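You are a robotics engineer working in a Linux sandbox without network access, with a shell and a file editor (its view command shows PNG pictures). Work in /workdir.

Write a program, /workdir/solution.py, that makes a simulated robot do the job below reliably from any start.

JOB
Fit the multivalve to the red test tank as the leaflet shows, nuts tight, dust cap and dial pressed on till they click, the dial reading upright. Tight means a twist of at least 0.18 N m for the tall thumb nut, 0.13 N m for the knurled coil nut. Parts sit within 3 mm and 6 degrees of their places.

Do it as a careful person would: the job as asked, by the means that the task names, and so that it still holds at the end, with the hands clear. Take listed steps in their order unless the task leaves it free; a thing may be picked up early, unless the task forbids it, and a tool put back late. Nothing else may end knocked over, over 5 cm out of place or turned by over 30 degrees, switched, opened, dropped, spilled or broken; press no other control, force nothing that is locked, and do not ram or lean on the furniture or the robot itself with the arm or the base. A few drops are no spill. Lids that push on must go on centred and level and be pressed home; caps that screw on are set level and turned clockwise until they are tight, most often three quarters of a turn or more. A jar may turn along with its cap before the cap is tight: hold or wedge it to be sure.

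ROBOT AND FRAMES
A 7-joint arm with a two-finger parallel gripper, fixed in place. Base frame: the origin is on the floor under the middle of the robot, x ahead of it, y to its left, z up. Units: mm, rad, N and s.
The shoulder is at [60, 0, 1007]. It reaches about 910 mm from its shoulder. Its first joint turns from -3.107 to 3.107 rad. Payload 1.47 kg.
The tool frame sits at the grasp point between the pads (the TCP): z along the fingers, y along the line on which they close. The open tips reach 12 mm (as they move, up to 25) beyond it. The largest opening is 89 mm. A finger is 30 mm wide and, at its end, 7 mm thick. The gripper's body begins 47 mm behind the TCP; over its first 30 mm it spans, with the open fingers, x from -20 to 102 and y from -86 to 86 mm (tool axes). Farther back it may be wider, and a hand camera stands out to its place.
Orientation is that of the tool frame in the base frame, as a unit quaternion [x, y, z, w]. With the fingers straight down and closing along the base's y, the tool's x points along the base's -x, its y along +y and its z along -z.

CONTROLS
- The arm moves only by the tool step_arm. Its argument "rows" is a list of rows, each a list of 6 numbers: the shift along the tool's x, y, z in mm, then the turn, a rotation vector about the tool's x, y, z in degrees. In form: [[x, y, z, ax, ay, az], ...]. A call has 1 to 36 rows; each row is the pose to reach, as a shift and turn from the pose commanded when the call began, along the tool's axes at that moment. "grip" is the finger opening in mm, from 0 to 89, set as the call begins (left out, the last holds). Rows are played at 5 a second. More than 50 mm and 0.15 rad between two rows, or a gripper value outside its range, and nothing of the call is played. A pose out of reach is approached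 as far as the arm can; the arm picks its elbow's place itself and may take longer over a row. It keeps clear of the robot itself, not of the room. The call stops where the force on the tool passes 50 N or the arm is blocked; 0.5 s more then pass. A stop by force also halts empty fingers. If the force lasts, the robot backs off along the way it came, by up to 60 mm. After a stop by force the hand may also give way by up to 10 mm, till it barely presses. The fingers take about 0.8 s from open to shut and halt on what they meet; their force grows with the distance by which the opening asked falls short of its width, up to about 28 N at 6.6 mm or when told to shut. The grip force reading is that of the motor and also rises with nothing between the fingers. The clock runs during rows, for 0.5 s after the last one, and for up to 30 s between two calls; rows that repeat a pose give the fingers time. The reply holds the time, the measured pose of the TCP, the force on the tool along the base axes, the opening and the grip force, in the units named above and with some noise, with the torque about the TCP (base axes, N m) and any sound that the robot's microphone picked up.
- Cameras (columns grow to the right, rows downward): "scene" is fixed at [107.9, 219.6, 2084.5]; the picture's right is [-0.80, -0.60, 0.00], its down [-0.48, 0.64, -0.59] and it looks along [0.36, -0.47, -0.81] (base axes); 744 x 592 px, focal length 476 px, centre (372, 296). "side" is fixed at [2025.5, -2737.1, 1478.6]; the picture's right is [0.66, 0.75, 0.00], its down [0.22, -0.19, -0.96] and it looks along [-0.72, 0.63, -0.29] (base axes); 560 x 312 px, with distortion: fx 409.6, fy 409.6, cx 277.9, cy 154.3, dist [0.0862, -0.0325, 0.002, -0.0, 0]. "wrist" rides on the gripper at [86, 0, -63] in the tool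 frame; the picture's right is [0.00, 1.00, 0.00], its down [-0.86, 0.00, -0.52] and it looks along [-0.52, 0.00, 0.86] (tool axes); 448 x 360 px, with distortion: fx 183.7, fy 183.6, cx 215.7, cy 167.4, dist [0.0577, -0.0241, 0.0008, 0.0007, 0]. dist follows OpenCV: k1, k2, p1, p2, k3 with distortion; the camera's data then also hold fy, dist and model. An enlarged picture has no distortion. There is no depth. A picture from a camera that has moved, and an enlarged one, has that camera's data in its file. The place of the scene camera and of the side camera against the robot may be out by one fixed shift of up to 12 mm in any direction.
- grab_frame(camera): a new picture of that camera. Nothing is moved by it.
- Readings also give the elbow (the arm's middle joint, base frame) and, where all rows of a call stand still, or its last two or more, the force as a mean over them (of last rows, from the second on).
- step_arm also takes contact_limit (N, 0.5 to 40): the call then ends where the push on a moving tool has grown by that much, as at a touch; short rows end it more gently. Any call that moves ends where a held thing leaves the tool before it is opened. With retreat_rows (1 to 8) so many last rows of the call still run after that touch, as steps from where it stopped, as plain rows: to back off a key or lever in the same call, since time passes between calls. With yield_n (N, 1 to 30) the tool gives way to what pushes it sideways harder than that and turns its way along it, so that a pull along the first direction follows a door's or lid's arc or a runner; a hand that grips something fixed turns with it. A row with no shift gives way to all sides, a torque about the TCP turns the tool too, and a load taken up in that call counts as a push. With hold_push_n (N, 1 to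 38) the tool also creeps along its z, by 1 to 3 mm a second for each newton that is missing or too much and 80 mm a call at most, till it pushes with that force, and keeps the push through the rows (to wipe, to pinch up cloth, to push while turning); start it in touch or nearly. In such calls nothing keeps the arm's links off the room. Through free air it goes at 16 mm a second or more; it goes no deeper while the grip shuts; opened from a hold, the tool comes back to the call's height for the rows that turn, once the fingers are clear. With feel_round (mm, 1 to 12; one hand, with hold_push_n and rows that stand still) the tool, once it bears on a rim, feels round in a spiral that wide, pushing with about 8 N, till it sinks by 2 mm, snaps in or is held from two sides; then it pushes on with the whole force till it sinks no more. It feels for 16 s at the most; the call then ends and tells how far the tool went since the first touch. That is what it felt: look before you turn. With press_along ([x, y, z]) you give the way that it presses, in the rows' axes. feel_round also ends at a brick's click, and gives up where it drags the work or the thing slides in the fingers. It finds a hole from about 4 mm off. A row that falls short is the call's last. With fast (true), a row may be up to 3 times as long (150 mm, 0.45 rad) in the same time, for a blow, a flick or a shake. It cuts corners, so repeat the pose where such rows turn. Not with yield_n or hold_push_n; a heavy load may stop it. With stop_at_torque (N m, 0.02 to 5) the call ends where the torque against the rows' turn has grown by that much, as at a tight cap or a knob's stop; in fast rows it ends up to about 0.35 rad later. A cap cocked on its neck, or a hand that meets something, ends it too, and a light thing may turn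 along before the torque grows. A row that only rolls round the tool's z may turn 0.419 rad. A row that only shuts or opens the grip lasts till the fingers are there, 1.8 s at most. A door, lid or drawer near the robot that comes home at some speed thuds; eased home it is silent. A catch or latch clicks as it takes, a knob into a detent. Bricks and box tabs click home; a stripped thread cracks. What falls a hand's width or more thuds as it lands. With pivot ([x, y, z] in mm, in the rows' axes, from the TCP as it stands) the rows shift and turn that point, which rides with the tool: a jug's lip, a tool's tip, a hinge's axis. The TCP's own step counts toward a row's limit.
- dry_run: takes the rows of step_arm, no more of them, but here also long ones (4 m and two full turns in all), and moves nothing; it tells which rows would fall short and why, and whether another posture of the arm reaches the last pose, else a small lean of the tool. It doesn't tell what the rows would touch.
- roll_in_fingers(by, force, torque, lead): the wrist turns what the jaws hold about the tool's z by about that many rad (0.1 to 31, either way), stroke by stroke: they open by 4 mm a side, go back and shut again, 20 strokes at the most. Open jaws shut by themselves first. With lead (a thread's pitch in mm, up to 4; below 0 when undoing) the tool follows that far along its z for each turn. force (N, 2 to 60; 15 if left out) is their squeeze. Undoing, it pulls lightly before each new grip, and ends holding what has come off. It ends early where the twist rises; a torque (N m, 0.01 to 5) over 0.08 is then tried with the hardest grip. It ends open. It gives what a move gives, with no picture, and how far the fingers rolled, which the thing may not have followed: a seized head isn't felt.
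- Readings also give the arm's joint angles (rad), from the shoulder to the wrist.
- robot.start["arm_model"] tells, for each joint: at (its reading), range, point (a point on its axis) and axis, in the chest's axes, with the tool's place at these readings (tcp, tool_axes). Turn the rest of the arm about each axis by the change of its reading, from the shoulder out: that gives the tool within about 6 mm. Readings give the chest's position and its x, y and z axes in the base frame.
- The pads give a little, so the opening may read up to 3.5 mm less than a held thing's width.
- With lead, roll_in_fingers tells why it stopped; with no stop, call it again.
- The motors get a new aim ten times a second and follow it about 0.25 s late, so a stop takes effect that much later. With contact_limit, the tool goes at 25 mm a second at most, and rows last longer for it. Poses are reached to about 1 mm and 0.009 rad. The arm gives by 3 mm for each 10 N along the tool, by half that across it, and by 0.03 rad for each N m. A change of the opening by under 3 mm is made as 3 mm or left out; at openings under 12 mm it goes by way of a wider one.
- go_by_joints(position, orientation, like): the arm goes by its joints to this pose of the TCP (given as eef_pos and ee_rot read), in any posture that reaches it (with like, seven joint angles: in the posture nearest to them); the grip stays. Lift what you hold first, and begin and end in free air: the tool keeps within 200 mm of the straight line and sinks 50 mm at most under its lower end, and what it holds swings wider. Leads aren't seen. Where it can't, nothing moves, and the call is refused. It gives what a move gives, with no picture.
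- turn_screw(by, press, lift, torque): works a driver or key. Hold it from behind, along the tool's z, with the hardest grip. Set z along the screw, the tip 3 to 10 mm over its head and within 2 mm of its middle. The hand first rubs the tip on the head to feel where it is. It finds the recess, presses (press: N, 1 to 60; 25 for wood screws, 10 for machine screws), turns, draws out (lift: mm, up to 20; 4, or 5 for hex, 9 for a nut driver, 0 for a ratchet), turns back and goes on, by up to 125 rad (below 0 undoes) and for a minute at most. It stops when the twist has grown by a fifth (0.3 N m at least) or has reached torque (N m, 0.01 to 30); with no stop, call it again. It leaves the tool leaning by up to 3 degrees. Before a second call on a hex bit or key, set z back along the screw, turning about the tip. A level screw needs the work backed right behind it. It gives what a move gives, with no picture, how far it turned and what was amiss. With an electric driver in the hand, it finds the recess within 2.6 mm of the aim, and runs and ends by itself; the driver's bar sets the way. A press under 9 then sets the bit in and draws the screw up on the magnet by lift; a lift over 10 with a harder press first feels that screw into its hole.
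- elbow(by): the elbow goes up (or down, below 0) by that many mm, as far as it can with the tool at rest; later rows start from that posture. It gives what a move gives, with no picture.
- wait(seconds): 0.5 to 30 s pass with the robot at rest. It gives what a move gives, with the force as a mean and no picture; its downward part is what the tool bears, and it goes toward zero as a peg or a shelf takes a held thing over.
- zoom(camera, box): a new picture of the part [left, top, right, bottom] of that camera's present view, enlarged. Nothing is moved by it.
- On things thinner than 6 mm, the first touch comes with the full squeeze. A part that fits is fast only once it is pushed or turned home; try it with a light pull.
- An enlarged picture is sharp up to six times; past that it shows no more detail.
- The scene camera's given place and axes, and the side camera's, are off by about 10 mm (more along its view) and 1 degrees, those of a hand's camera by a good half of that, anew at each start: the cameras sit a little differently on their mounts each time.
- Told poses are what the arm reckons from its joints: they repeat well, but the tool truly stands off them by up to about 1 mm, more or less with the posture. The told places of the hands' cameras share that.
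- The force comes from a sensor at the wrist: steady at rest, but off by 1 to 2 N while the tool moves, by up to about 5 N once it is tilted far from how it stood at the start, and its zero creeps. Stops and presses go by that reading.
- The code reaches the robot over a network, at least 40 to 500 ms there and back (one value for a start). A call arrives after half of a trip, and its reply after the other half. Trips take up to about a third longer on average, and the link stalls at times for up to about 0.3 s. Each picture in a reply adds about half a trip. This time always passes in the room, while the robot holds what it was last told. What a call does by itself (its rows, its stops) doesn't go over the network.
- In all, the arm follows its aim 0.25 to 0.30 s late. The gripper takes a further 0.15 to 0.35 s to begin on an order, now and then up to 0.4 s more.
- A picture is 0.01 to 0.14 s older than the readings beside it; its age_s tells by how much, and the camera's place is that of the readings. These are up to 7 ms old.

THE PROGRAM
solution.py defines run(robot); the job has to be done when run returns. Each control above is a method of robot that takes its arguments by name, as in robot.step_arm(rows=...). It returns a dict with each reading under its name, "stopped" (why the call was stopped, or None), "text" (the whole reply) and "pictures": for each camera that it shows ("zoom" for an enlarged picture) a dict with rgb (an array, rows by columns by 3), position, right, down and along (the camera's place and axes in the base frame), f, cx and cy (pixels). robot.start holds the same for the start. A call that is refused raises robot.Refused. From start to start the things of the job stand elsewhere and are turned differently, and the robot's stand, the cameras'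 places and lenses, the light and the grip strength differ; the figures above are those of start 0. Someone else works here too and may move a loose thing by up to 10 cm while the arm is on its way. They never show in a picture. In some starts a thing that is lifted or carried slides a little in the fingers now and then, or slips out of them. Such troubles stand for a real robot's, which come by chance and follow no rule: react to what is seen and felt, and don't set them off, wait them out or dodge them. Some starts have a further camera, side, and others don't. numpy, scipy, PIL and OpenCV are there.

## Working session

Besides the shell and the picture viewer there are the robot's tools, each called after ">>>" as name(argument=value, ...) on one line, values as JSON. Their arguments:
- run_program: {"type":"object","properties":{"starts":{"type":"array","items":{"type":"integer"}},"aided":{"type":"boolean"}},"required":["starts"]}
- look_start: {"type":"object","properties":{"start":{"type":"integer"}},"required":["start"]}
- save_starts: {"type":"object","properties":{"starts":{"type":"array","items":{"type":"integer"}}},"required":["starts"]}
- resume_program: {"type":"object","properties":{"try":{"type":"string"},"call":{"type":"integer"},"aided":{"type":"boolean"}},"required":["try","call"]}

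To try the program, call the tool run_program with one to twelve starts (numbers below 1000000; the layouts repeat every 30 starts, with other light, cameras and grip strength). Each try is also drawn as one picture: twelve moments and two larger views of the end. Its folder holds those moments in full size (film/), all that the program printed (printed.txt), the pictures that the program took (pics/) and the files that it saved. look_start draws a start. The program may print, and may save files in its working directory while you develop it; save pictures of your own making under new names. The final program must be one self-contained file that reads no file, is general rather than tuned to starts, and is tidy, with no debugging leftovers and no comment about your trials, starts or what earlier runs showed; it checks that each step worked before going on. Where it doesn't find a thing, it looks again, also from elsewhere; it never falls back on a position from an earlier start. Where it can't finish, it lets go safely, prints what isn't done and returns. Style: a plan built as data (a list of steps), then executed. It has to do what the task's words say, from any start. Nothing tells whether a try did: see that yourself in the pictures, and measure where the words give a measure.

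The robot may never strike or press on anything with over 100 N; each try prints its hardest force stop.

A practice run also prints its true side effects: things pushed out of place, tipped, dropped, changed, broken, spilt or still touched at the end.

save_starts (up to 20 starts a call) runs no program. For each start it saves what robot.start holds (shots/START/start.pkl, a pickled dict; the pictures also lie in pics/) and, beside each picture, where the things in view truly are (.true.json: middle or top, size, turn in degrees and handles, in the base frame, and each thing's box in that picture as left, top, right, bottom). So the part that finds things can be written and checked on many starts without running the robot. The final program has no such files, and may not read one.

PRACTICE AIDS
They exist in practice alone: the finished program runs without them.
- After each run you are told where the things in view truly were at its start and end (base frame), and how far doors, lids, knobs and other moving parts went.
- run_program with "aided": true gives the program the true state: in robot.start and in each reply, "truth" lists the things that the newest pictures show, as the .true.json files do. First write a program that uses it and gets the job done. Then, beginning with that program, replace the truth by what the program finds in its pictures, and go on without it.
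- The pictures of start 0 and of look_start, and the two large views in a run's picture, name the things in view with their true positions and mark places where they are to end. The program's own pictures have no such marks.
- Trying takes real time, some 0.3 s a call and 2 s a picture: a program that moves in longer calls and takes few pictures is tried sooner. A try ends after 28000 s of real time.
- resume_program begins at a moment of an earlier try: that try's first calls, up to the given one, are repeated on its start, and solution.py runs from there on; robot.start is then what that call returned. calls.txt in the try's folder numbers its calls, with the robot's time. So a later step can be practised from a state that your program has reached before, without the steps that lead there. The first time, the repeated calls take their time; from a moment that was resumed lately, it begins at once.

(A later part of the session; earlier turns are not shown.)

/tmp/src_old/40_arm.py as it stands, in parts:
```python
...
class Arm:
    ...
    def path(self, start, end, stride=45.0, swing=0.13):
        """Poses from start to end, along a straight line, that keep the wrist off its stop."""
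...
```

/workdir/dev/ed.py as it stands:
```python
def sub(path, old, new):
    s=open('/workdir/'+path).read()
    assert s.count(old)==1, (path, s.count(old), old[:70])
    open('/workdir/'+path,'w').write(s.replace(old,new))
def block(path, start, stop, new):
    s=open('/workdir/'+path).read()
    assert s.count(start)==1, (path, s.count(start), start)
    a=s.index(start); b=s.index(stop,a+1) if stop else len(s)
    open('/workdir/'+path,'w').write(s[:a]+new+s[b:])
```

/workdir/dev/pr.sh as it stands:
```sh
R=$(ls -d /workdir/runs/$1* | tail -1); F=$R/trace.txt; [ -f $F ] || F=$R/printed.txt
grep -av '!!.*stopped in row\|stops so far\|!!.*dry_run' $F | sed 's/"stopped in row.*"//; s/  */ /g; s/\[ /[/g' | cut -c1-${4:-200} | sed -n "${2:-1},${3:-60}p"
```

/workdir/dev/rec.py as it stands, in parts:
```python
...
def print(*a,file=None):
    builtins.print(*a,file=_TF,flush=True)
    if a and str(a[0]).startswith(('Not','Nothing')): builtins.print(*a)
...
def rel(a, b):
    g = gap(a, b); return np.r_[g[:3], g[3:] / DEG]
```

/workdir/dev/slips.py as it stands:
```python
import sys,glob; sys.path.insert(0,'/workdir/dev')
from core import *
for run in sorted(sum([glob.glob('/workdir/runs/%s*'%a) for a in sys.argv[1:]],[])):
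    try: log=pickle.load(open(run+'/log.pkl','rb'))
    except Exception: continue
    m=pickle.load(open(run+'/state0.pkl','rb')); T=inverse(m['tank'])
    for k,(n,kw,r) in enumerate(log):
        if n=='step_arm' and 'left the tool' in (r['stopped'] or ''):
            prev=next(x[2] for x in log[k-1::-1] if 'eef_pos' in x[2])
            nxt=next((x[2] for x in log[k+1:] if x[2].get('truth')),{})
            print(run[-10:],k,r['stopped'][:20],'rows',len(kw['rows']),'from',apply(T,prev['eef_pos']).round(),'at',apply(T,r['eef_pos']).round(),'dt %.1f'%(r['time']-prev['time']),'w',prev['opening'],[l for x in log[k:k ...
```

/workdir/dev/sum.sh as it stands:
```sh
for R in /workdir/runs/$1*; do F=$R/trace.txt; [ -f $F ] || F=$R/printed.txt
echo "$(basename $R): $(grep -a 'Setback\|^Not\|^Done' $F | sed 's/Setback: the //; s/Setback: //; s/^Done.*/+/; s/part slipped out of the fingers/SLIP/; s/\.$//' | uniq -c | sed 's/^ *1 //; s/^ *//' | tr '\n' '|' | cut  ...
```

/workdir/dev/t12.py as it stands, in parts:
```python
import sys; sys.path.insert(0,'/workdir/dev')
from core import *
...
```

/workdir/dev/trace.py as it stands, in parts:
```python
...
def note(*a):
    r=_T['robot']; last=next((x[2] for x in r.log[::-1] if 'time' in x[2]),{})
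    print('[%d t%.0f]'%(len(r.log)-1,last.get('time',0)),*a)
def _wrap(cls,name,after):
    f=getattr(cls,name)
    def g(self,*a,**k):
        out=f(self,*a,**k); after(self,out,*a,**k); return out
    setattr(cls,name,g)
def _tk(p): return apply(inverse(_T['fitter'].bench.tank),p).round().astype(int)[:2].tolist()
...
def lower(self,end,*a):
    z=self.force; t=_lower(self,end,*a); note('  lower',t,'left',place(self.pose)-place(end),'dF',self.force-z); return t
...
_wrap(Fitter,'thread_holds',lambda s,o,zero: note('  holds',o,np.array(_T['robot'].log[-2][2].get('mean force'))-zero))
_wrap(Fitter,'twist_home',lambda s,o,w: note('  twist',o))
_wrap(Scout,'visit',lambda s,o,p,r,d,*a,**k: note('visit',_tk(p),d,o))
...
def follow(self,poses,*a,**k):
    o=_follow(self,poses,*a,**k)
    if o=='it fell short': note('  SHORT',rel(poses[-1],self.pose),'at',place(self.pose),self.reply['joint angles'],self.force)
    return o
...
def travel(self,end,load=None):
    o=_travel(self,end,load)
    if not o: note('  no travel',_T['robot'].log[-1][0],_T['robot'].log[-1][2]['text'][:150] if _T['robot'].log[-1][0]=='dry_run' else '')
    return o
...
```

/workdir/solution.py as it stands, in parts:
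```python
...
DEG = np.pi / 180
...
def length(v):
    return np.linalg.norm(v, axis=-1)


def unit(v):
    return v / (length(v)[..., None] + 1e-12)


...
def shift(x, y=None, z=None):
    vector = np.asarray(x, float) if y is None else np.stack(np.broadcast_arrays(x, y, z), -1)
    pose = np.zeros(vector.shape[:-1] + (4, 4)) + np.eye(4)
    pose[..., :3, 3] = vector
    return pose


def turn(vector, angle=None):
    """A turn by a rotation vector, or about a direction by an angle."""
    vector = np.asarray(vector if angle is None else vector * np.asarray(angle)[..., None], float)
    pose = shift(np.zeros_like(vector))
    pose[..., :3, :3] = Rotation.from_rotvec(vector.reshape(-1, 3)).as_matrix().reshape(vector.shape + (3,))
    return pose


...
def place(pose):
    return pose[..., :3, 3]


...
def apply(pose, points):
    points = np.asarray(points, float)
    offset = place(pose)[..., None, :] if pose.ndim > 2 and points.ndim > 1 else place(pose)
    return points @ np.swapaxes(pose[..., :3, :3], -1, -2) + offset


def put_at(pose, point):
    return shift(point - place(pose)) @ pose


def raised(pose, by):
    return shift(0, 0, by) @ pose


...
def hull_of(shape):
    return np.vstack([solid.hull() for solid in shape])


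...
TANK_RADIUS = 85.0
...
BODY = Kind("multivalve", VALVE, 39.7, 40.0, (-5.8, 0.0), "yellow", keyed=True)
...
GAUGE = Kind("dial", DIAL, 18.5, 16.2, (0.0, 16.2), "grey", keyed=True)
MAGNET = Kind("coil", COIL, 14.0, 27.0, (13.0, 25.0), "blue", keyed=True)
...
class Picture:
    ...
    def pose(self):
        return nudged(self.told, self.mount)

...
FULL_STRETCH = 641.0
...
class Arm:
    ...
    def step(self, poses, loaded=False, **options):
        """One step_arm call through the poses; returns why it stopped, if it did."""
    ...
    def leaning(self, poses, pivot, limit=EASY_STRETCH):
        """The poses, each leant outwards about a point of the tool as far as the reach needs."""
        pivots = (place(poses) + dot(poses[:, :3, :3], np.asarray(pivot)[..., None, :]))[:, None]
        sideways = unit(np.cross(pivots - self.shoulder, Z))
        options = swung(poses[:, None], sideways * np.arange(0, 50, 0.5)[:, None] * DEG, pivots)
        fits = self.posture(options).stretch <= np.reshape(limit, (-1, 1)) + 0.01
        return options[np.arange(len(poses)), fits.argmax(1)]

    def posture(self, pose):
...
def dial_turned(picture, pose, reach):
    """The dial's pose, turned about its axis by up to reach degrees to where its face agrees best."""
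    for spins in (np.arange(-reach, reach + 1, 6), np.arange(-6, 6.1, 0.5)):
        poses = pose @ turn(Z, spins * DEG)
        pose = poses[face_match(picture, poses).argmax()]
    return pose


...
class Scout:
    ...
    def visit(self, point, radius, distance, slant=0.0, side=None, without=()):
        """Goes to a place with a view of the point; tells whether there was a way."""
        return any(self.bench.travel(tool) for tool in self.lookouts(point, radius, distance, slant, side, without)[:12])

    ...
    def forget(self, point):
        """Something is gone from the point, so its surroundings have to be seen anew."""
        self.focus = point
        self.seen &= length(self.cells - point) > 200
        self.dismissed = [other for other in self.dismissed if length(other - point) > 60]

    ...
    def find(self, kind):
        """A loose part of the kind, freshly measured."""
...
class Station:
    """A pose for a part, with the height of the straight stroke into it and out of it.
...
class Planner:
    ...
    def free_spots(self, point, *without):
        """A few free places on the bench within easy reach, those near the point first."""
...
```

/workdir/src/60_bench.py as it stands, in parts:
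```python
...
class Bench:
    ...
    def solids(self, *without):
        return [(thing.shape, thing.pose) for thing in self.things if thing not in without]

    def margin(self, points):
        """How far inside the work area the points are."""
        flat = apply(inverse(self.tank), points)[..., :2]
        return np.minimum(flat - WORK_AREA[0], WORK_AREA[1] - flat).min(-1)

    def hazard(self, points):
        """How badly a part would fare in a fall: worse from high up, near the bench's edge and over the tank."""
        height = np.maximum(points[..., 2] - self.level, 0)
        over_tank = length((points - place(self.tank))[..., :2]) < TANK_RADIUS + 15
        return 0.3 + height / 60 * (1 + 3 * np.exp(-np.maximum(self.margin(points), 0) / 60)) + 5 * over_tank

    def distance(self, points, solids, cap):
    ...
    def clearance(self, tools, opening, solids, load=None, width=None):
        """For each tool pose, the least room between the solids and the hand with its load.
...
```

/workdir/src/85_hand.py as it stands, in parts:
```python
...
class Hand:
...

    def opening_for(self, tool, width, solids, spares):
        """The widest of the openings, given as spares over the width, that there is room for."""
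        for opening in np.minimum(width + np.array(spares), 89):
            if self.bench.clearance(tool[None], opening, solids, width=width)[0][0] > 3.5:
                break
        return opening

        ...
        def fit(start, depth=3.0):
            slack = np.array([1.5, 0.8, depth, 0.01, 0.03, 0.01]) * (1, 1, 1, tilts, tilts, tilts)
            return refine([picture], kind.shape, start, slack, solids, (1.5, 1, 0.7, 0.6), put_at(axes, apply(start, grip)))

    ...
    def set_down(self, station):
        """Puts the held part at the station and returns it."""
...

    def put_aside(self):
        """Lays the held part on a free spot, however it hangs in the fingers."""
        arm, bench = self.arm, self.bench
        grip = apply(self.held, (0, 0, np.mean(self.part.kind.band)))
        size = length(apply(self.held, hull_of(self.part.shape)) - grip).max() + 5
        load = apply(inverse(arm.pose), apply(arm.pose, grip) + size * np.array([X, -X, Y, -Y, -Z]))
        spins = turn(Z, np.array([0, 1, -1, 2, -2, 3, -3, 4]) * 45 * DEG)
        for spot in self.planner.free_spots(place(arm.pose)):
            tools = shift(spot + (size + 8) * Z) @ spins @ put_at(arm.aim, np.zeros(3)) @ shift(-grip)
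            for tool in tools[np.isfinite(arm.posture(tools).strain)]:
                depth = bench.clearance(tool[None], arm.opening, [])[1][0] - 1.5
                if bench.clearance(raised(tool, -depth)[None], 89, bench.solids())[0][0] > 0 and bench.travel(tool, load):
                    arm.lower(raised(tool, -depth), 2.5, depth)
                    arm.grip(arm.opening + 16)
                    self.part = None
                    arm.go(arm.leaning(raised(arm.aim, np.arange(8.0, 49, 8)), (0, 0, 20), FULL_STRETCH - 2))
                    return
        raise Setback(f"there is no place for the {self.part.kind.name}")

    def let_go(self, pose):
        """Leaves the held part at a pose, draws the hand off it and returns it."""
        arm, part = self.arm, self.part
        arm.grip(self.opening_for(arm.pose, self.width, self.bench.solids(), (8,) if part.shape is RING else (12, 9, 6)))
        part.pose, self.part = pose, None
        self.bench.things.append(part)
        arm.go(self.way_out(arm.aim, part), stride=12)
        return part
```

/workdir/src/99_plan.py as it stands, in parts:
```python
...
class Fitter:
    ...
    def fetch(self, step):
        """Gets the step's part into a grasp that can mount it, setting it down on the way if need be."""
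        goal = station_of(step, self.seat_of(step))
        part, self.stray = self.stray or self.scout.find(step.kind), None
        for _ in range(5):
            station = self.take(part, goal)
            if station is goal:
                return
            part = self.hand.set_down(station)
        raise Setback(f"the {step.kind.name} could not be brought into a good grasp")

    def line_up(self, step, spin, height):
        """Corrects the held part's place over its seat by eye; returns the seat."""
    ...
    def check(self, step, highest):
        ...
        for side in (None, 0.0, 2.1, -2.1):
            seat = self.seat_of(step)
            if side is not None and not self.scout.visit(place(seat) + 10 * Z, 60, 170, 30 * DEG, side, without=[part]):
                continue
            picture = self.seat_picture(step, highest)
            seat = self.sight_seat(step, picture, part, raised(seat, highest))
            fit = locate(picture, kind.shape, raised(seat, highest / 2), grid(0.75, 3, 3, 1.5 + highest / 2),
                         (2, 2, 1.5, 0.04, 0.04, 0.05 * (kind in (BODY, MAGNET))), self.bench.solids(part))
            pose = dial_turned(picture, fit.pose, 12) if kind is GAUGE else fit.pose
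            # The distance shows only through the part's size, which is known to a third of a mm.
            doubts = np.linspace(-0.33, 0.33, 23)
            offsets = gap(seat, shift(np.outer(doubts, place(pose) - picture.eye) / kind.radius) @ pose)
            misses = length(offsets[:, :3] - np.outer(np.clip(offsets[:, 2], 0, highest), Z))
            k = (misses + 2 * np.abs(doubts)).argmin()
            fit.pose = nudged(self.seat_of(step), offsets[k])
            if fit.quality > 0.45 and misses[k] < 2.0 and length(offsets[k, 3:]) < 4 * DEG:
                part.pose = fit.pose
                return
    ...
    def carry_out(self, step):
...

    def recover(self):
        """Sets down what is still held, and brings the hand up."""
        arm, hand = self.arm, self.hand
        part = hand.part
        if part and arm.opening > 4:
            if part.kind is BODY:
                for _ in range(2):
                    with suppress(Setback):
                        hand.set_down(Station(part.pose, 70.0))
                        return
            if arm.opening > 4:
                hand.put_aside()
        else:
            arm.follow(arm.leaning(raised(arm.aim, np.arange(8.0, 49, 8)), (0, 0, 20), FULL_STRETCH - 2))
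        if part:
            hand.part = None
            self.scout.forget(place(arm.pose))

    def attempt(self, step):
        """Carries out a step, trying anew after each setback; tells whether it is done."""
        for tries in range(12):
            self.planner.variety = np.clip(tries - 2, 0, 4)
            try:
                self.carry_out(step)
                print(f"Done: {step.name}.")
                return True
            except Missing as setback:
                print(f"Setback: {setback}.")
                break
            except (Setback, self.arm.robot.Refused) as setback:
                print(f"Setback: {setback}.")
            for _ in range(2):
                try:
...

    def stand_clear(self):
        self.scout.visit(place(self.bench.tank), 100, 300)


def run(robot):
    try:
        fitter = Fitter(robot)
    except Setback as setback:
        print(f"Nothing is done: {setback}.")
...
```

```bash
cd /workdir && cat > /tmp/e7.py <<'EOF'
import sys; sys.path.insert(0,'/workdir/dev')
from ed import *
block('src/85_hand.py','    def put_aside(self','    def let_go(self','''    def put_aside(self):
        """Lays the held part down, however it hangs in the fingers: on a free spot, if there is a way to one."""
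        arm, bench = self.arm, self.bench
        grip = apply(self.held, (0, 0, np.mean(self.part.kind.band)))
        size = length(apply(self.held, hull_of(self.part.shape)) - grip).max() + 5
        load = grip + size * np.array([X, -X, Y, -Y, -Z]) @ arm.pose[:3, :3]
        turned = turn(Z, np.array([0, 1, -1, 2, -2, 3, -3, 4]) * 45 * DEG) @ put_at(arm.aim, np.zeros(3)) @ shift(-grip)
        for tool in (tool for spot in self.planner.free_spots(place(arm.pose)) for tool in shift(spot) @ turned):
            room, _ = bench.clearance(raised(tool, 10)[None], min(arm.opening + 16, 89), bench.solids())
            if room[0] > 0 and np.isfinite(arm.posture(tool).strain) and bench.travel(raised(tool, size + 8), load):
                break
        _, height = bench.clearance(arm.aim[None], arm.opening, [])
        arm.lower(raised(arm.aim, 1.5 - height[0]), 2.5, 30)
        arm.grip(arm.opening + 16)

''')
block('src/99_plan.py','    def recover(self):','    def stand_clear(self','''    def recover(self):
        """Sets down what is still held, and brings the hand up."""
        arm, hand, part = self.arm, self.hand, self.hand.part
        if part:
            for _ in range(2):
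                if part.kind is BODY and hand.holds():
                    with suppress(Setback):
                        hand.set_down(Station(part.pose, 70.0))
                        return
            if hand.holds():
                hand.put_aside()
            hand.part = None
            self.scout.forget(place(arm.pose))
        arm.follow(arm.leaning(raised(arm.aim, np.arange(8.0, 49, 8)), (0, 0, 20), FULL_STRETCH - 2))

    def attempt(self, step):
        """Carries out a step, trying anew after each setback; tells whether it is done."""
        for tries in range(12):
            self.planner.variety = np.clip(tries - 2, 0, 4)
            try:
                if tries:
                    self.recover()
                self.carry_out(step)
                print(f"Done: {step.name}.")
                return True
            except (Setback, self.arm.robot.Refused) as setback:
                print(f"Setback: {setback}.")
                if isinstance(setback, Missing):
                    break
        return False

''')
sub('src/99_plan.py','''    def stand_clear(self):
        self.scout.visit(place(self.bench.tank), 100, 300)
''','''    def stand_clear(self):
        """Lets go of what is held and takes the hand away from the work."""
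        for _ in range(3):
            with suppress(Setback, self.arm.robot.Refused):
                self.recover()
                self.scout.visit(place(self.bench.tank), 100, 300)
                return
''')
sub('src/85_hand.py','''    def opening_for(self''','''    def holds(self):
        """Tells whether the part is still between the fingers."""
        with suppress(Dropped):
            self.arm.grip(0)
        return self.arm.opening > 3

    def opening_for(self''')
sub('src/99_plan.py','''            part = self.hand.set_down(station)
''','''            part = self.hand.set_down(station)
            if step.kind.keyed:
                part = self.scout.find(step.kind)
''')
sub('src/99_plan.py','''            pose = dial_turned(picture, fit.pose, 12) if kind is GAUGE else fit.pose
''','''            pose = dial_turned(picture, fit.pose, 180) if kind is GAUGE else fit.pose
            if kind is MAGNET:
                plug = plug_fit([picture], [pose], self.bench.solids(part))
                pose, fit.quality = plug.pose, fit.quality * (plug.evidence > 5)
''')
sub('src/60_bench.py','''        """How badly a part would fare in a fall: worse from high up, near the bench's edge and over the tank."""
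        height = np.maximum(points[..., 2] - self.level, 0)
        over_tank = length((points - place(self.tank))[..., :2]) < TANK_RADIUS + 15
        return 0.3 + height / 60 * (1 + 3 * np.exp(-np.maximum(self.margin(points), 0) / 60)) + 5 * over_tank
''','''        """How badly a part would fare in a fall.

        It is worse from high up and near the bench's edge, and worst over the tank, which throws it outwards.
        """
        def near_edge(places):
            return np.exp(-np.maximum(self.margin(places), 0) / 60)

        outward = (points - place(self.tank)) * (1, 1, 0)
        thrown = (length(outward) < TANK_RADIUS + 15) * (3 + 12 * near_edge(place(self.tank) + 210 * unit(outward)))
        return 0.3 + np.maximum(points[..., 2] - self.level, 0) / 60 * (1 + 3 * near_edge(points)) + thrown
''')
sub('dev/trace.py','''_wrap(Fitter,'twist_home',''','''_wrap(Hand,'put_aside',lambda s,o: note('  put aside',_tk(place(s.arm.pose))))
_plug=plug_fit
def plug_fit(*a):
    f=_plug(*a)
    if _sys._getframe(1).f_code.co_name=='check': note('  plug q%.2f n%d'%(f.quality,f.count),rel(a[1][0],f.pose)[5])
    return f
_wrap(Fitter,'twist_home',''')
EOF
python3 /tmp/e7.py; python3 dev/build.py dev/rec.py dev/trace.py; python3 -c "import ast;ast.parse(open('solution.py').read())"
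```

```text
(no output)
```

>>> run_program(starts=[7,8,18,37,11,13,17,19,6,46], aided=true)

```text
start 7: the program ran to its end; ended at 1606 s after 743 calls; force stops 0; side effects: none; picture: runs/035_start7/film.png
truly, at the start (base frame, mm): seal ring middle [585.0, 370.0, 753.0], turned 0.0 degrees; multivalve middle [654.0, 530.0, 799.0], turned 0.0 degrees; valve coil middle [541.0, 538.0, 754.0], turned -171.0 degrees; tall thumb nut middle [447.0, 591.0, 753.0], turned -1.0 degrees; tall thumb nut middle [305.0, 419.0, 753.0], turned -22.0 degrees; dust cap middle [243.0, 356.0, 748.0], turned -147.0 degrees; level dial middle [300.0, 488.0, 748.0], turned 7.0 degrees; knurled coil nut middle [252.0, 458.0, 747.0], turned 91.0 degrees
truly, at the end (base frame, mm): seal ring middle [441.0, 490.0, 812.0], turned -1.0 degrees; multivalve middle [444.0, 490.0, 810.0], turned 0.0 degrees; valve coil middle [461.0, 509.0, 841.0], turned 0.0 degrees; tall thumb nut middle [378.0, 490.0, 838.0], turned 23.0 degrees; tall thumb nut middle [510.0, 490.0, 838.0], turned -17.0 degrees; dust cap middle [459.0, 467.0, 840.0], turned 167.0 degrees; level dial middle [423.0, 490.0, 844.0], turned 0.0 degrees; knurled coil nut middle [461.0, 507.0, 862.0], turned -85.0 degrees; multivalve leaflet middle [547.0, 786.0, 873.0], turned 5.0 degrees

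start 8: the program ran to its end; ended at 392 s after 241 calls; force stops 0; side effects: none; picture: runs/035_start8/film.png
truly, at the start (base frame, mm): seal ring middle [746.0, -152.0, 753.0], turned -45.0 degrees; multivalve middle [908.0, -88.0, 799.0], turned -45.0 degrees; valve coil middle [592.0, 186.0, 754.0], turned 26.0 degrees; tall thumb nut middle [602.0, 103.0, 753.0], turned 138.0 degrees; tall thumb nut middle [679.0, -173.0, 753.0], turned 42.0 degrees; dust cap middle [586.0, -55.0, 748.0], turned 163.0 degrees; level dial middle [657.0, 233.0, 748.0], turned -78.0 degrees; knurled coil nut middle [811.0, -123.0, 747.0], turned -10.0 degrees
truly, at the end (base frame, mm): seal ring middle [729.0, 35.0, 812.0], turned -44.0 degrees; multivalve middle [939.0, -14.0, 770.0], turned 4.0 degrees; valve coil middle [592.0, 186.0, 754.0], turned 26.0 degrees; tall thumb nut middle [602.0, 103.0, 753.0], turned 138.0 degrees; tall thumb nut middle [679.0, -173.0, 753.0], turned 42.0 degrees; dust cap middle [586.0, -55.0, 748.0], turned 163.0 degrees; level dial middle [657.0, 233.0, 748.0], turned -78.0 degrees; knurled coil nut middle [811.0, -123.0, 747.0], turned -10.0 degrees
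Not ok: 083, in clearance
    distances = self.distance(points.reshape(-1, 3), solids, cap).reshape(points.shape[:2])
                ~~~~~~~~~~~~~^^^^^^^^^^^^^^^^^^^^^^^^^^^^^^^^^^^^
  File "solution.py", line 1059, in distance
    least, most = columns.min(1), columns.max(1)
                  ~~~~~~~~~~~^^^
    return umr_minimum(a, axis, None, out, keepdims, initial, where)
ValueError: zero-size array to reduction operation minimum which has no identity

start 18: the program ran to its end; ended at 1228 s after 485 calls; force stops 0; side effects: none; picture: runs/035_start18/film.png
truly, at the start (base frame, mm): seal ring middle [712.0, -255.0, 753.0], turned -48.0 degrees; multivalve middle [873.0, -194.0, 799.0], turned -45.0 degrees; valve coil middle [516.0, -41.0, 754.0], turned -120.0 degrees; tall thumb nut middle [718.0, 102.0, 753.0], turned -50.0 degrees; tall thumb nut middle [622.0, -249.0, 753.0], turned -161.0 degrees; dust cap middle [476.0, 27.0, 748.0], turned 87.0 degrees; level dial middle [577.0, 91.0, 748.0], turned 10.0 degrees; knurled coil nut middle [797.0, 27.0, 747.0], turned 48.0 degrees
truly, at the end (base frame, mm): multivalve middle [696.0, -74.0, 810.0], turned -45.0 degrees; valve coil middle [721.0, -76.0, 841.0], turned -161.0 degrees; tall thumb nut middle [649.0, -27.0, 838.0], turned -21.0 degrees; tall thumb nut middle [742.0, -120.0, 838.0], turned -98.0 degrees; dust cap middle [690.0, -100.0, 840.0], turned 27.0 degrees; level dial middle [681.0, -59.0, 844.0], turned -44.0 degrees; knurled coil nut middle [720.0, -74.0, 862.0], turned -126.0 degrees; multivalve leaflet middle [926.0, 127.0, 873.0], turned -53.0 degrees

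start 37: the program ran to its end; ended at 1160 s after 433 calls; force stops 0; side effects: none; picture: runs/035_start37/film.png
truly, at the start (base frame, mm): seal ring middle [585.0, 370.0, 753.0], turned 0.0 degrees; multivalve middle [654.0, 530.0, 799.0], turned 0.0 degrees; valve coil middle [541.0, 538.0, 754.0], turned -171.0 degrees; tall thumb nut middle [305.0, 419.0, 753.0], turned -22.0 degrees; dust cap middle [243.0, 356.0, 748.0], turned -147.0 degrees; level dial middle [300.0, 488.0, 748.0], turned 7.0 degrees; knurled coil nut middle [252.0, 458.0, 747.0], turned 91.0 degrees
truly, at the end (base frame, mm): multivalve middle [444.0, 490.0, 810.0], turned 1.0 degrees; valve coil middle [461.0, 509.0, 841.0], turned -1.0 degrees; tall thumb nut middle [510.0, 490.0, 838.0], turned 31.0 degrees; tall thumb nut middle [378.0, 490.0, 838.0], turned -22.0 degrees; dust cap middle [458.0, 467.0, 840.0], turned 155.0 degrees; level dial middle [423.0, 490.0, 844.0], turned 1.0 degrees; knurled coil nut middle [461.0, 507.0, 862.0], turned -65.0 degrees; multivalve leaflet middle [547.0, 786.0, 873.0], turned 5.0 degrees

start 11: the program ran to its end; ended at 993 s after 392 calls; force stops 0; side effects: none; picture: runs/035_start11/film.png
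truly, at the start (base frame, mm): seal ring middle [485.0, 420.0, 753.0], turned 0.0 degrees; multivalve middle [554.0, 580.0, 799.0], turned 0.0 degrees; valve coil middle [162.0, 675.0, 754.0], turned -133.0 degrees; tall thumb nut middle [217.0, 566.0, 753.0], turned -176.0 degrees; tall thumb nut middle [157.0, 588.0, 753.0], turned -138.0 degrees; dust cap middle [187.0, 453.0, 748.0], turned -35.0 degrees; level dial middle [488.0, 487.0, 748.0], turned 9.0 degrees; knurled coil nut middle [176.0, 383.0, 747.0], turned -118.0 degrees
truly, at the end (base frame, mm): multivalve middle [345.0, 540.0, 810.0], turned 0.0 degrees; valve coil middle [362.0, 559.0, 841.0], turned 0.0 degrees; tall thumb nut middle [278.0, 540.0, 838.0], turned 18.0 degrees; tall thumb nut middle [410.0, 540.0, 838.0], turned -12.0 degrees; dust cap middle [359.0, 517.0, 840.0], turned 10.0 degrees; level dial middle [324.0, 540.0, 844.0], turned 1.0 degrees; knurled coil nut middle [362.0, 557.0, 862.0], turned 79.0 degrees; multivalve leaflet middle [299.0, 840.0, 873.0], turned -5.0 degrees

start 13: the program ran to its end; ended at 1005 s after 372 calls; force stops 0; side effects: none; picture: runs/035_start13/film.png
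truly, at the start (base frame, mm): seal ring middle [640.0, -46.0, 753.0], turned -45.0 degrees; multivalve middle [802.0, 18.0, 799.0], turned -45.0 degrees; valve coil middle [553.0, 218.0, 754.0], turned 55.0 degrees; tall thumb nut middle [418.0, 196.0, 753.0], turned 112.0 degrees; tall thumb nut middle [641.0, 278.0, 753.0], turned -116.0 degrees; dust cap middle [526.0, 336.0, 748.0], turned -143.0 degrees; level dial middle [476.0, 151.0, 748.0], turned 30.0 degrees; knurled coil nut middle [526.0, 17.0, 747.0], turned 109.0 degrees
truly, at the end (base frame, mm): multivalve middle [625.0, 138.0, 810.0], turned -45.0 degrees; valve coil middle [651.0, 140.0, 841.0], turned -44.0 degrees; tall thumb nut middle [672.0, 92.0, 838.0], turned -97.0 degrees; tall thumb nut middle [578.0, 185.0, 838.0], turned -5.0 degrees; dust cap middle [619.0, 112.0, 840.0], turned -114.0 degrees; level dial middle [610.0, 153.0, 844.0], turned -45.0 degrees; knurled coil nut middle [649.0, 138.0, 862.0], turned -41.0 degrees; multivalve leaflet middle [811.0, 356.0, 873.0], turned -39.0 degrees

start 17: the program ran to its end; ended at 1035 s after 410 calls; force stops 0; side effects: none; picture: runs/035_start17/film.png
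truly, at the start (base frame, mm): seal ring middle [674.0, -11.0, 753.0], turned -50.0 degrees; multivalve middle [837.0, 54.0, 799.0], turned -45.0 degrees; valve coil middle [479.0, 258.0, 754.0], turned 155.0 degrees; tall thumb nut middle [568.0, 282.0, 753.0], turned 170.0 degrees; tall thumb nut middle [400.0, 201.0, 753.0], turned 20.0 degrees; dust cap middle [589.0, 51.0, 748.0], turned -36.0 degrees; level dial middle [528.0, 74.0, 748.0], turned 52.0 degrees; knurled coil nut middle [676.0, 329.0, 747.0], turned 25.0 degrees
truly, at the end (base frame, mm): multivalve middle [661.0, 174.0, 810.0], turned -45.0 degrees; valve coil middle [687.0, 175.0, 841.0], turned -47.0 degrees; tall thumb nut middle [614.0, 221.0, 838.0], turned -22.0 degrees; tall thumb nut middle [707.0, 127.0, 838.0], turned -85.0 degrees; dust cap middle [655.0, 147.0, 840.0], turned -44.0 degrees; level dial middle [646.0, 188.0, 844.0], turned -43.0 degrees; knurled coil nut middle [685.0, 174.0, 862.0], turned -146.0 degrees; multivalve leaflet middle [853.0, 417.0, 873.0], turned -56.0 degrees

start 19: the program ran to its end; ended at 1029 s after 407 calls; force stops 0; side effects: none; picture: runs/035_start19/film.png
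truly, at the start (base frame, mm): seal ring middle [677.0, -158.0, 753.0], turned -47.0 degrees; multivalve middle [837.0, -88.0, 799.0], turned -45.0 degrees; valve coil middle [483.0, 2.0, 754.0], turned 72.0 degrees; tall thumb nut middle [700.0, 212.0, 753.0], turned 72.0 degrees; tall thumb nut middle [500.0, 113.0, 753.0], turned -35.0 degrees; dust cap middle [424.0, 145.0, 748.0], turned 103.0 degrees; level dial middle [379.0, 65.0, 748.0], turned -111.0 degrees; knurled coil nut middle [540.0, -44.0, 747.0], turned 128.0 degrees
truly, at the end (base frame, mm): multivalve middle [661.0, 32.0, 810.0], turned -45.0 degrees; valve coil middle [686.0, 34.0, 841.0], turned -45.0 degrees; tall thumb nut middle [614.0, 79.0, 838.0], turned -115.0 degrees; tall thumb nut middle [707.0, -14.0, 838.0], turned -80.0 degrees; dust cap middle [655.0, 6.0, 840.0], turned 43.0 degrees; level dial middle [646.0, 47.0, 844.0], turned -46.0 degrees; knurled coil nut middle [685.0, 32.0, 862.0], turned -18.0 degrees; multivalve leaflet middle [903.0, 228.0, 873.0], turned -41.0 degrees

start 6: the program ran to its end; ended at 1116 s after 424 calls; force stops 0; side effects: none; picture: runs/035_start6/film.png
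truly, at the start (base frame, mm): seal ring middle [708.0, -120.0, 753.0], turned -42.0 degrees; multivalve middle [873.0, -52.0, 799.0], turned -45.0 degrees; valve coil middle [442.0, 104.0, 754.0], turned -22.0 degrees; tall thumb nut middle [619.0, 209.0, 753.0], turned -180.0 degrees; tall thumb nut middle [529.0, 197.0, 753.0], turned 167.0 degrees; dust cap middle [553.0, 138.0, 748.0], turned 128.0 degrees; level dial middle [531.0, -24.0, 748.0], turned 119.0 degrees
truly, at the end (base frame, mm): seal ring middle [693.0, 70.0, 812.0], turned -39.0 degrees; multivalve middle [696.0, 68.0, 810.0], turned -45.0 degrees; valve coil middle [722.0, 69.0, 841.0], turned -46.0 degrees; tall thumb nut middle [649.0, 115.0, 838.0], turned -22.0 degrees; tall thumb nut middle [742.0, 21.0, 838.0], turned -21.0 degrees; dust cap middle [690.0, 41.0, 840.0], turned 177.0 degrees; level dial middle [682.0, 82.0, 844.0], turned -44.0 degrees; knurled coil nut middle [720.0, 68.0, 862.0], turned 67.0 degrees; multivalve leaflet middle [922.0, 280.0, 873.0], turned -44.0 degrees

start 46: the program ran to its end; ended at 1064 s after 402 calls; force stops 0; side effects: none; picture: runs/035_start46/film.png
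truly, at the start (base frame, mm): seal ring middle [640.0, -117.0, 753.0], turned -45.0 degrees; multivalve middle [802.0, -52.0, 799.0], turned -45.0 degrees; valve coil middle [548.0, -41.0, 754.0], turned -3.0 degrees; tall thumb nut middle [569.0, 230.0, 753.0], turned -90.0 degrees; tall thumb nut middle [482.0, 29.0, 753.0], turned 121.0 degrees; dust cap middle [466.0, -30.0, 748.0], turned 23.0 degrees; level dial middle [430.0, 126.0, 748.0], turned 36.0 degrees; knurled coil nut middle [394.0, 55.0, 747.0], turned -137.0 degrees
truly, at the end (base frame, mm): seal ring middle [622.0, 70.0, 812.0], turned -46.0 degrees; multivalve middle [626.0, 68.0, 810.0], turned -45.0 degrees; valve coil middle [651.0, 69.0, 841.0], turned -45.0 degrees; tall thumb nut middle [672.0, 21.0, 838.0], turned -93.0 degrees; tall thumb nut middle [578.0, 115.0, 838.0], turned -51.0 degrees; dust cap middle [619.0, 42.0, 840.0], turned -23.0 degrees; level dial middle [611.0, 83.0, 844.0], turned -47.0 degrees; knurled coil nut middle [650.0, 68.0, 862.0], turned 19.0 degrees; multivalve leaflet middle [867.0, 138.0, 873.0], turned -46.0 degrees
```

```bash
cd /workdir; sh dev/sum.sh 035 | cut -c1-330; python3 dev/slips.py 035 | cut -c1-150; sh dev/pr.sh 035_start18 1 600 150 | sed -n '/===== coil on/,$p' | grep -av 'base q\|trim' | head -48
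```

```text
035_start11: 8 +| [392 t993] end real 1530
035_start13: 8 +| [372 t1005] end real 1523
035_start17: 8 +| [410 t1034] end real 1617
035_start18: 2 +|SLIP|5 +|SLIP|+| [485 t1228] end real 1753
035_start19: 8 +| [407 t1029] end real 1553
035_start37: 8 +| [433 t1160] end real 1716
035_start46: 8 +| [402 t1064] end real 1631
035_start6: 8 +| [424 t1116] end real 1723
035_start7: there is no way to take the thumb nut|+|multivalve has turned in the fingers|+|SLIP|+|2 SLIP|thumb nut has turned in the fingers|+|dust cap is no longer where it was seen|4 +| [743 t1606] end real 2431
035_start8: +|SLIP|Not ok: 083, in clearance| [241 t391] end real 819
35_start18 119 stopped in row 25: t rows 26 from [  54. -157.  -32.] at [  44. -161.  -14.] dt 6.2 w 25.5 []
35_start18 419 stopped in row 8: th rows 17 from [  9. 147. -33.] at [-71. 100. -15.] dt 2.9 w 22.4 []
035_start7 199 stopped in row 4: th rows 28 from [-152.  -65.  -33.] at [-152.  -66.  -15.] dt 1.7 w 25.6 []
035_start7 282 stopped in row 14: t rows 28 from [-153.  -63.  -34.] at [-149.  -72.  -15.] dt 3.6 w 24.8 []
035_start7 321 stopped in row 23: t rows 36 from [-107. -130.  -34.] at [-106. -124.   28.] dt 5.7 w 24.8 []
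035_start8 66 stopped in row 7: th rows 20 from [202.  32.  71.] at [93. 66. 71.] dt 2.7 w 80.0 []
[368 t898] ===== coil on its post real 1272
[371 t905] visit [-147, -104] 170 True
[373 t905] see [-147, -104] [('coil', -1, 2.03), ('coil', 0, 1.24)]
[375 t913] visit [-145, -104] 150 True
[376 t913] see [-145, -104] [('coil', 1, 2.32), ('coil', 0, 1.44)]
[376 t913] take coil [-147, -104] lean 0 w28 -> goal
[381 t922] reach_round q0.87 n285 [0.3 0. 0.2 -0. 0.1 -0. ] TRUE-EST [0.8 -1.4 0.9] tilt 0/0 yaw 0
[383 t927] lower False left [-0.04 0.26 -0.11] dF [0. 0. 0.]
[385 t930] took 26.9
[388 t938] in hand [0.08 -0.9 2.98] [0.06 2.04 0.16] q0.80 TRUE-EST [0. 1. -0.6] tilt 1/1 yaw 0
[390 t940] in hand [0.28 -0.05 0.31] [-0.04 0.09 0.08] q0.81 TRUE-EST [0.7 0.6 -1. ] tilt 2/2 yaw 0
[396 t949] lower True left [-0.74 -0.7 31.22] dF [-0.6 -0.3 -0.1]
[397 t956] call step_arm {'hold_push_n': 6, 'feel_round': 3} stopped in row 3: it sank and bears again, or is held from t [731. -66.9 865.8] [-2.78 -1
[398 t958] call step_arm {'hold_push_n': 1} [731. -66.9 865.7] [-0.42 -0.29 0.65]
[400 t962] let go [21, 20]
[401 t962] check q0.84 n285 [0.5 -0.6 1.6 1.6 0.2 -1.3] TRUE-EST [-0.4 -1.5 -0.6] tilt 0/0 yaw 1
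[401 t962] plug q0.79 n66 -2.4672900503510596e-15
Done: coil on its post.
[401 t962] ===== coil nut tight real 1350
[404 t970] visit [5, 144] 170 True
[408 t970] see [5, 144] [('coil nut', 1, 1.95), ('coil nut', 0, 0.63)]
[408 t970] take coil nut [5, 143] lean 15 w23 -> ([-171, 35], 1)
[413 t978] reach_round q0.78 n150 [-1. -0.4 -0. -0. -0. -0. ] TRUE-EST [0.5 -1.1 0.2] tilt 0/0
[415 t982] lower False left [0.05 -0.14 -0.48] dF [0.1 0. 0.2]
[417 t986] took 22.4
Setback: the part slipped out of the fingers.
[424 t996] visit [-78, 116] 250 True
[426 t996] see [-31, 126] [('coil nut', 1, 1.89), ('coil nut', 0, 0.96)]
[428 t1001] visit [-29, 127] 170 True
[432 t1001] see [-29, 127] [('coil nut', 1, 1.9), ('coil nut', 0, 0.99)]
[432 t1001] take coil nut [-30, 126] lean 0 w23 -> goal
[437 t1011] reach_round q0.80 n150 [-0.6 -0.8 0.1 -0.1 -0.1 0. ] TRUE-EST [0.7 -0.6 0.2] tilt 0/0
[439 t1015] lower False left [0.16 -0.18 -0.07] dF [0.2 -0.2 -0.1]
[441 t1018] took 22.8
[444 t1024] in hand [-0.04 -0.76 -0.04] [0.02 -0.23 0. ] q0.83 TRUE-EST [-0.1 0.8 -0.9] tilt 2/2
[447 t1028] lower True left [-0.19 -0.84 8.83] dF [0.4 -0.4 0.4]
[450 t1033] holds True [2.42 -2.65 -4.91]
[452 t1037] let go [21, 18]
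[453 t1037] check q0.86 n150 [0.8 -2.3 3.5 0.9 0.4 -0. ] TRUE-EST [0.4 -0.8 0.8] tilt 0/1
[455 t1040] visit [21, 18] 170 True
[456 t1040] check q0.81 n150 [0.5 -1.9 3.8 0.7 0.5 0. ] TRUE-EST [-0.2 -1.4 0.4] tilt 0/1
[458 t1044] visit [21, 18] 170 True
[459 t1044] check q0.85 n150 [0.7 -1.7 3.9 1.4 0.2 0. ] TRUE-EST [-0.6 -1.6 0.2] tilt 0/1
[461 t1050] visit [21, 18] 170 True
[462 t1050] check q0.84 n150 [0.6 -1.5 3.9 0.1 0.2 -0. ] TRUE-EST [-0.9 -1.7 0.4] tilt 0/2
[467 t1055] reach_round q0.71 n150 [-0.8 -1.4 -0. 0.2 0. 0. ] TRUE-EST [1.1 -2.8 2.7] tilt 0/2
[469 t1060] lower False left [-0.31 -0.11 -0.23] dF [0. 0. 0.]
 !! 470 roll_in_fingers ['fingers rolled: 17.977', 'strokes: 7']
```

```bash
cd /workdir && sh dev/pr.sh 035_start8 1 600 150 | sed -n '/===== multiv/,$p' | grep -av 'trim' | head -40
```

```text
[51 t95] ===== multivalve on the studs real 251
[54 t101] visit [216, 41] 230 True
[55 t101] take multivalve [216, 41] lean 37 w79 -> goal
[60 t108] reach_round q0.76 n430 [-2. -0.5 -0.2 -0. -0.2 0.1] 
[62 t114] lower False left [0.08 0.57 -0.28] dF [0. -0.1 -0.1]
[64 t118] took 80.0
Setback: the part slipped out of the fingers.
[73 t130] visit [114, 88] 250 True
[76 t130] see [199, 93] [('dust cap', 0, 1.01), ('coil', 0, 0.78)]
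[79 t130] see [161, 90] [('dust cap', 0, 1.01), ('thumb nut', 1, 0.99)]
[88 t156] visit [178, 104] 250 True
[94 t156] see [224, 171] [('dust cap', 0, 1.08), ('thumb nut', 0, 0.88)]
[98 t172] visit [96, 10] 250 True
[105 t182] visit [-104, -80] 250 True
[110 t192] visit [224, 166] 250 True
[120 t210] visit [90, 124] 250 True
[124 t210] see [-165, 82] [('dial', 0, 1.0), ('dial', -1, 0.82)]
[126 t210] see [215, -5] [('thumb nut', 0, 1.74), ('coil nut', 0, 0.26)]
[128 t220] visit [120, -10] 250 True
[132 t226] visit [-6, -94] 250 True
[136 t233] visit [218, 314] 250 True
[140 t242] visit [-244, -208] 250 True
[144 t252] visit [-206, 316] 250 True
[149 t258] visit [-216, 212] 250 True
[154 t263] visit [-132, 6] 250 True
[159 t267] visit [-90, -28] 250 True
[164 t270] visit [-34, -88] 250 True
[167 t275] visit [114, 88] 250 True
[180 t303] visit [176, 112] 250 True
[185 t303] see [154, 76] [('dust cap', 0, 1.0), ('dust cap', 1, 0.89)]
[187 t303] see [224, 161] [('dust cap', 1, 1.23), ('dust cap', -1, 0.9)]
[192 t324] visit [106, 66] 250 True
[199 t331] visit [44, -100] 250 True
[205 t339] visit [-90, 22] 250 True
[209 t346] visit [220, 162] 250 True
[212 t346] see [185, 104] [('coil', 0, 1.17), ('coil', 1, 0.76)]
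[220 t366] visit [118, 90] 250 True
[225 t371] visit [64, -88] 250 True
[229 t378] visit [218, 314] 250 True
[234 t388] visit [-90, -30] 250 True
```

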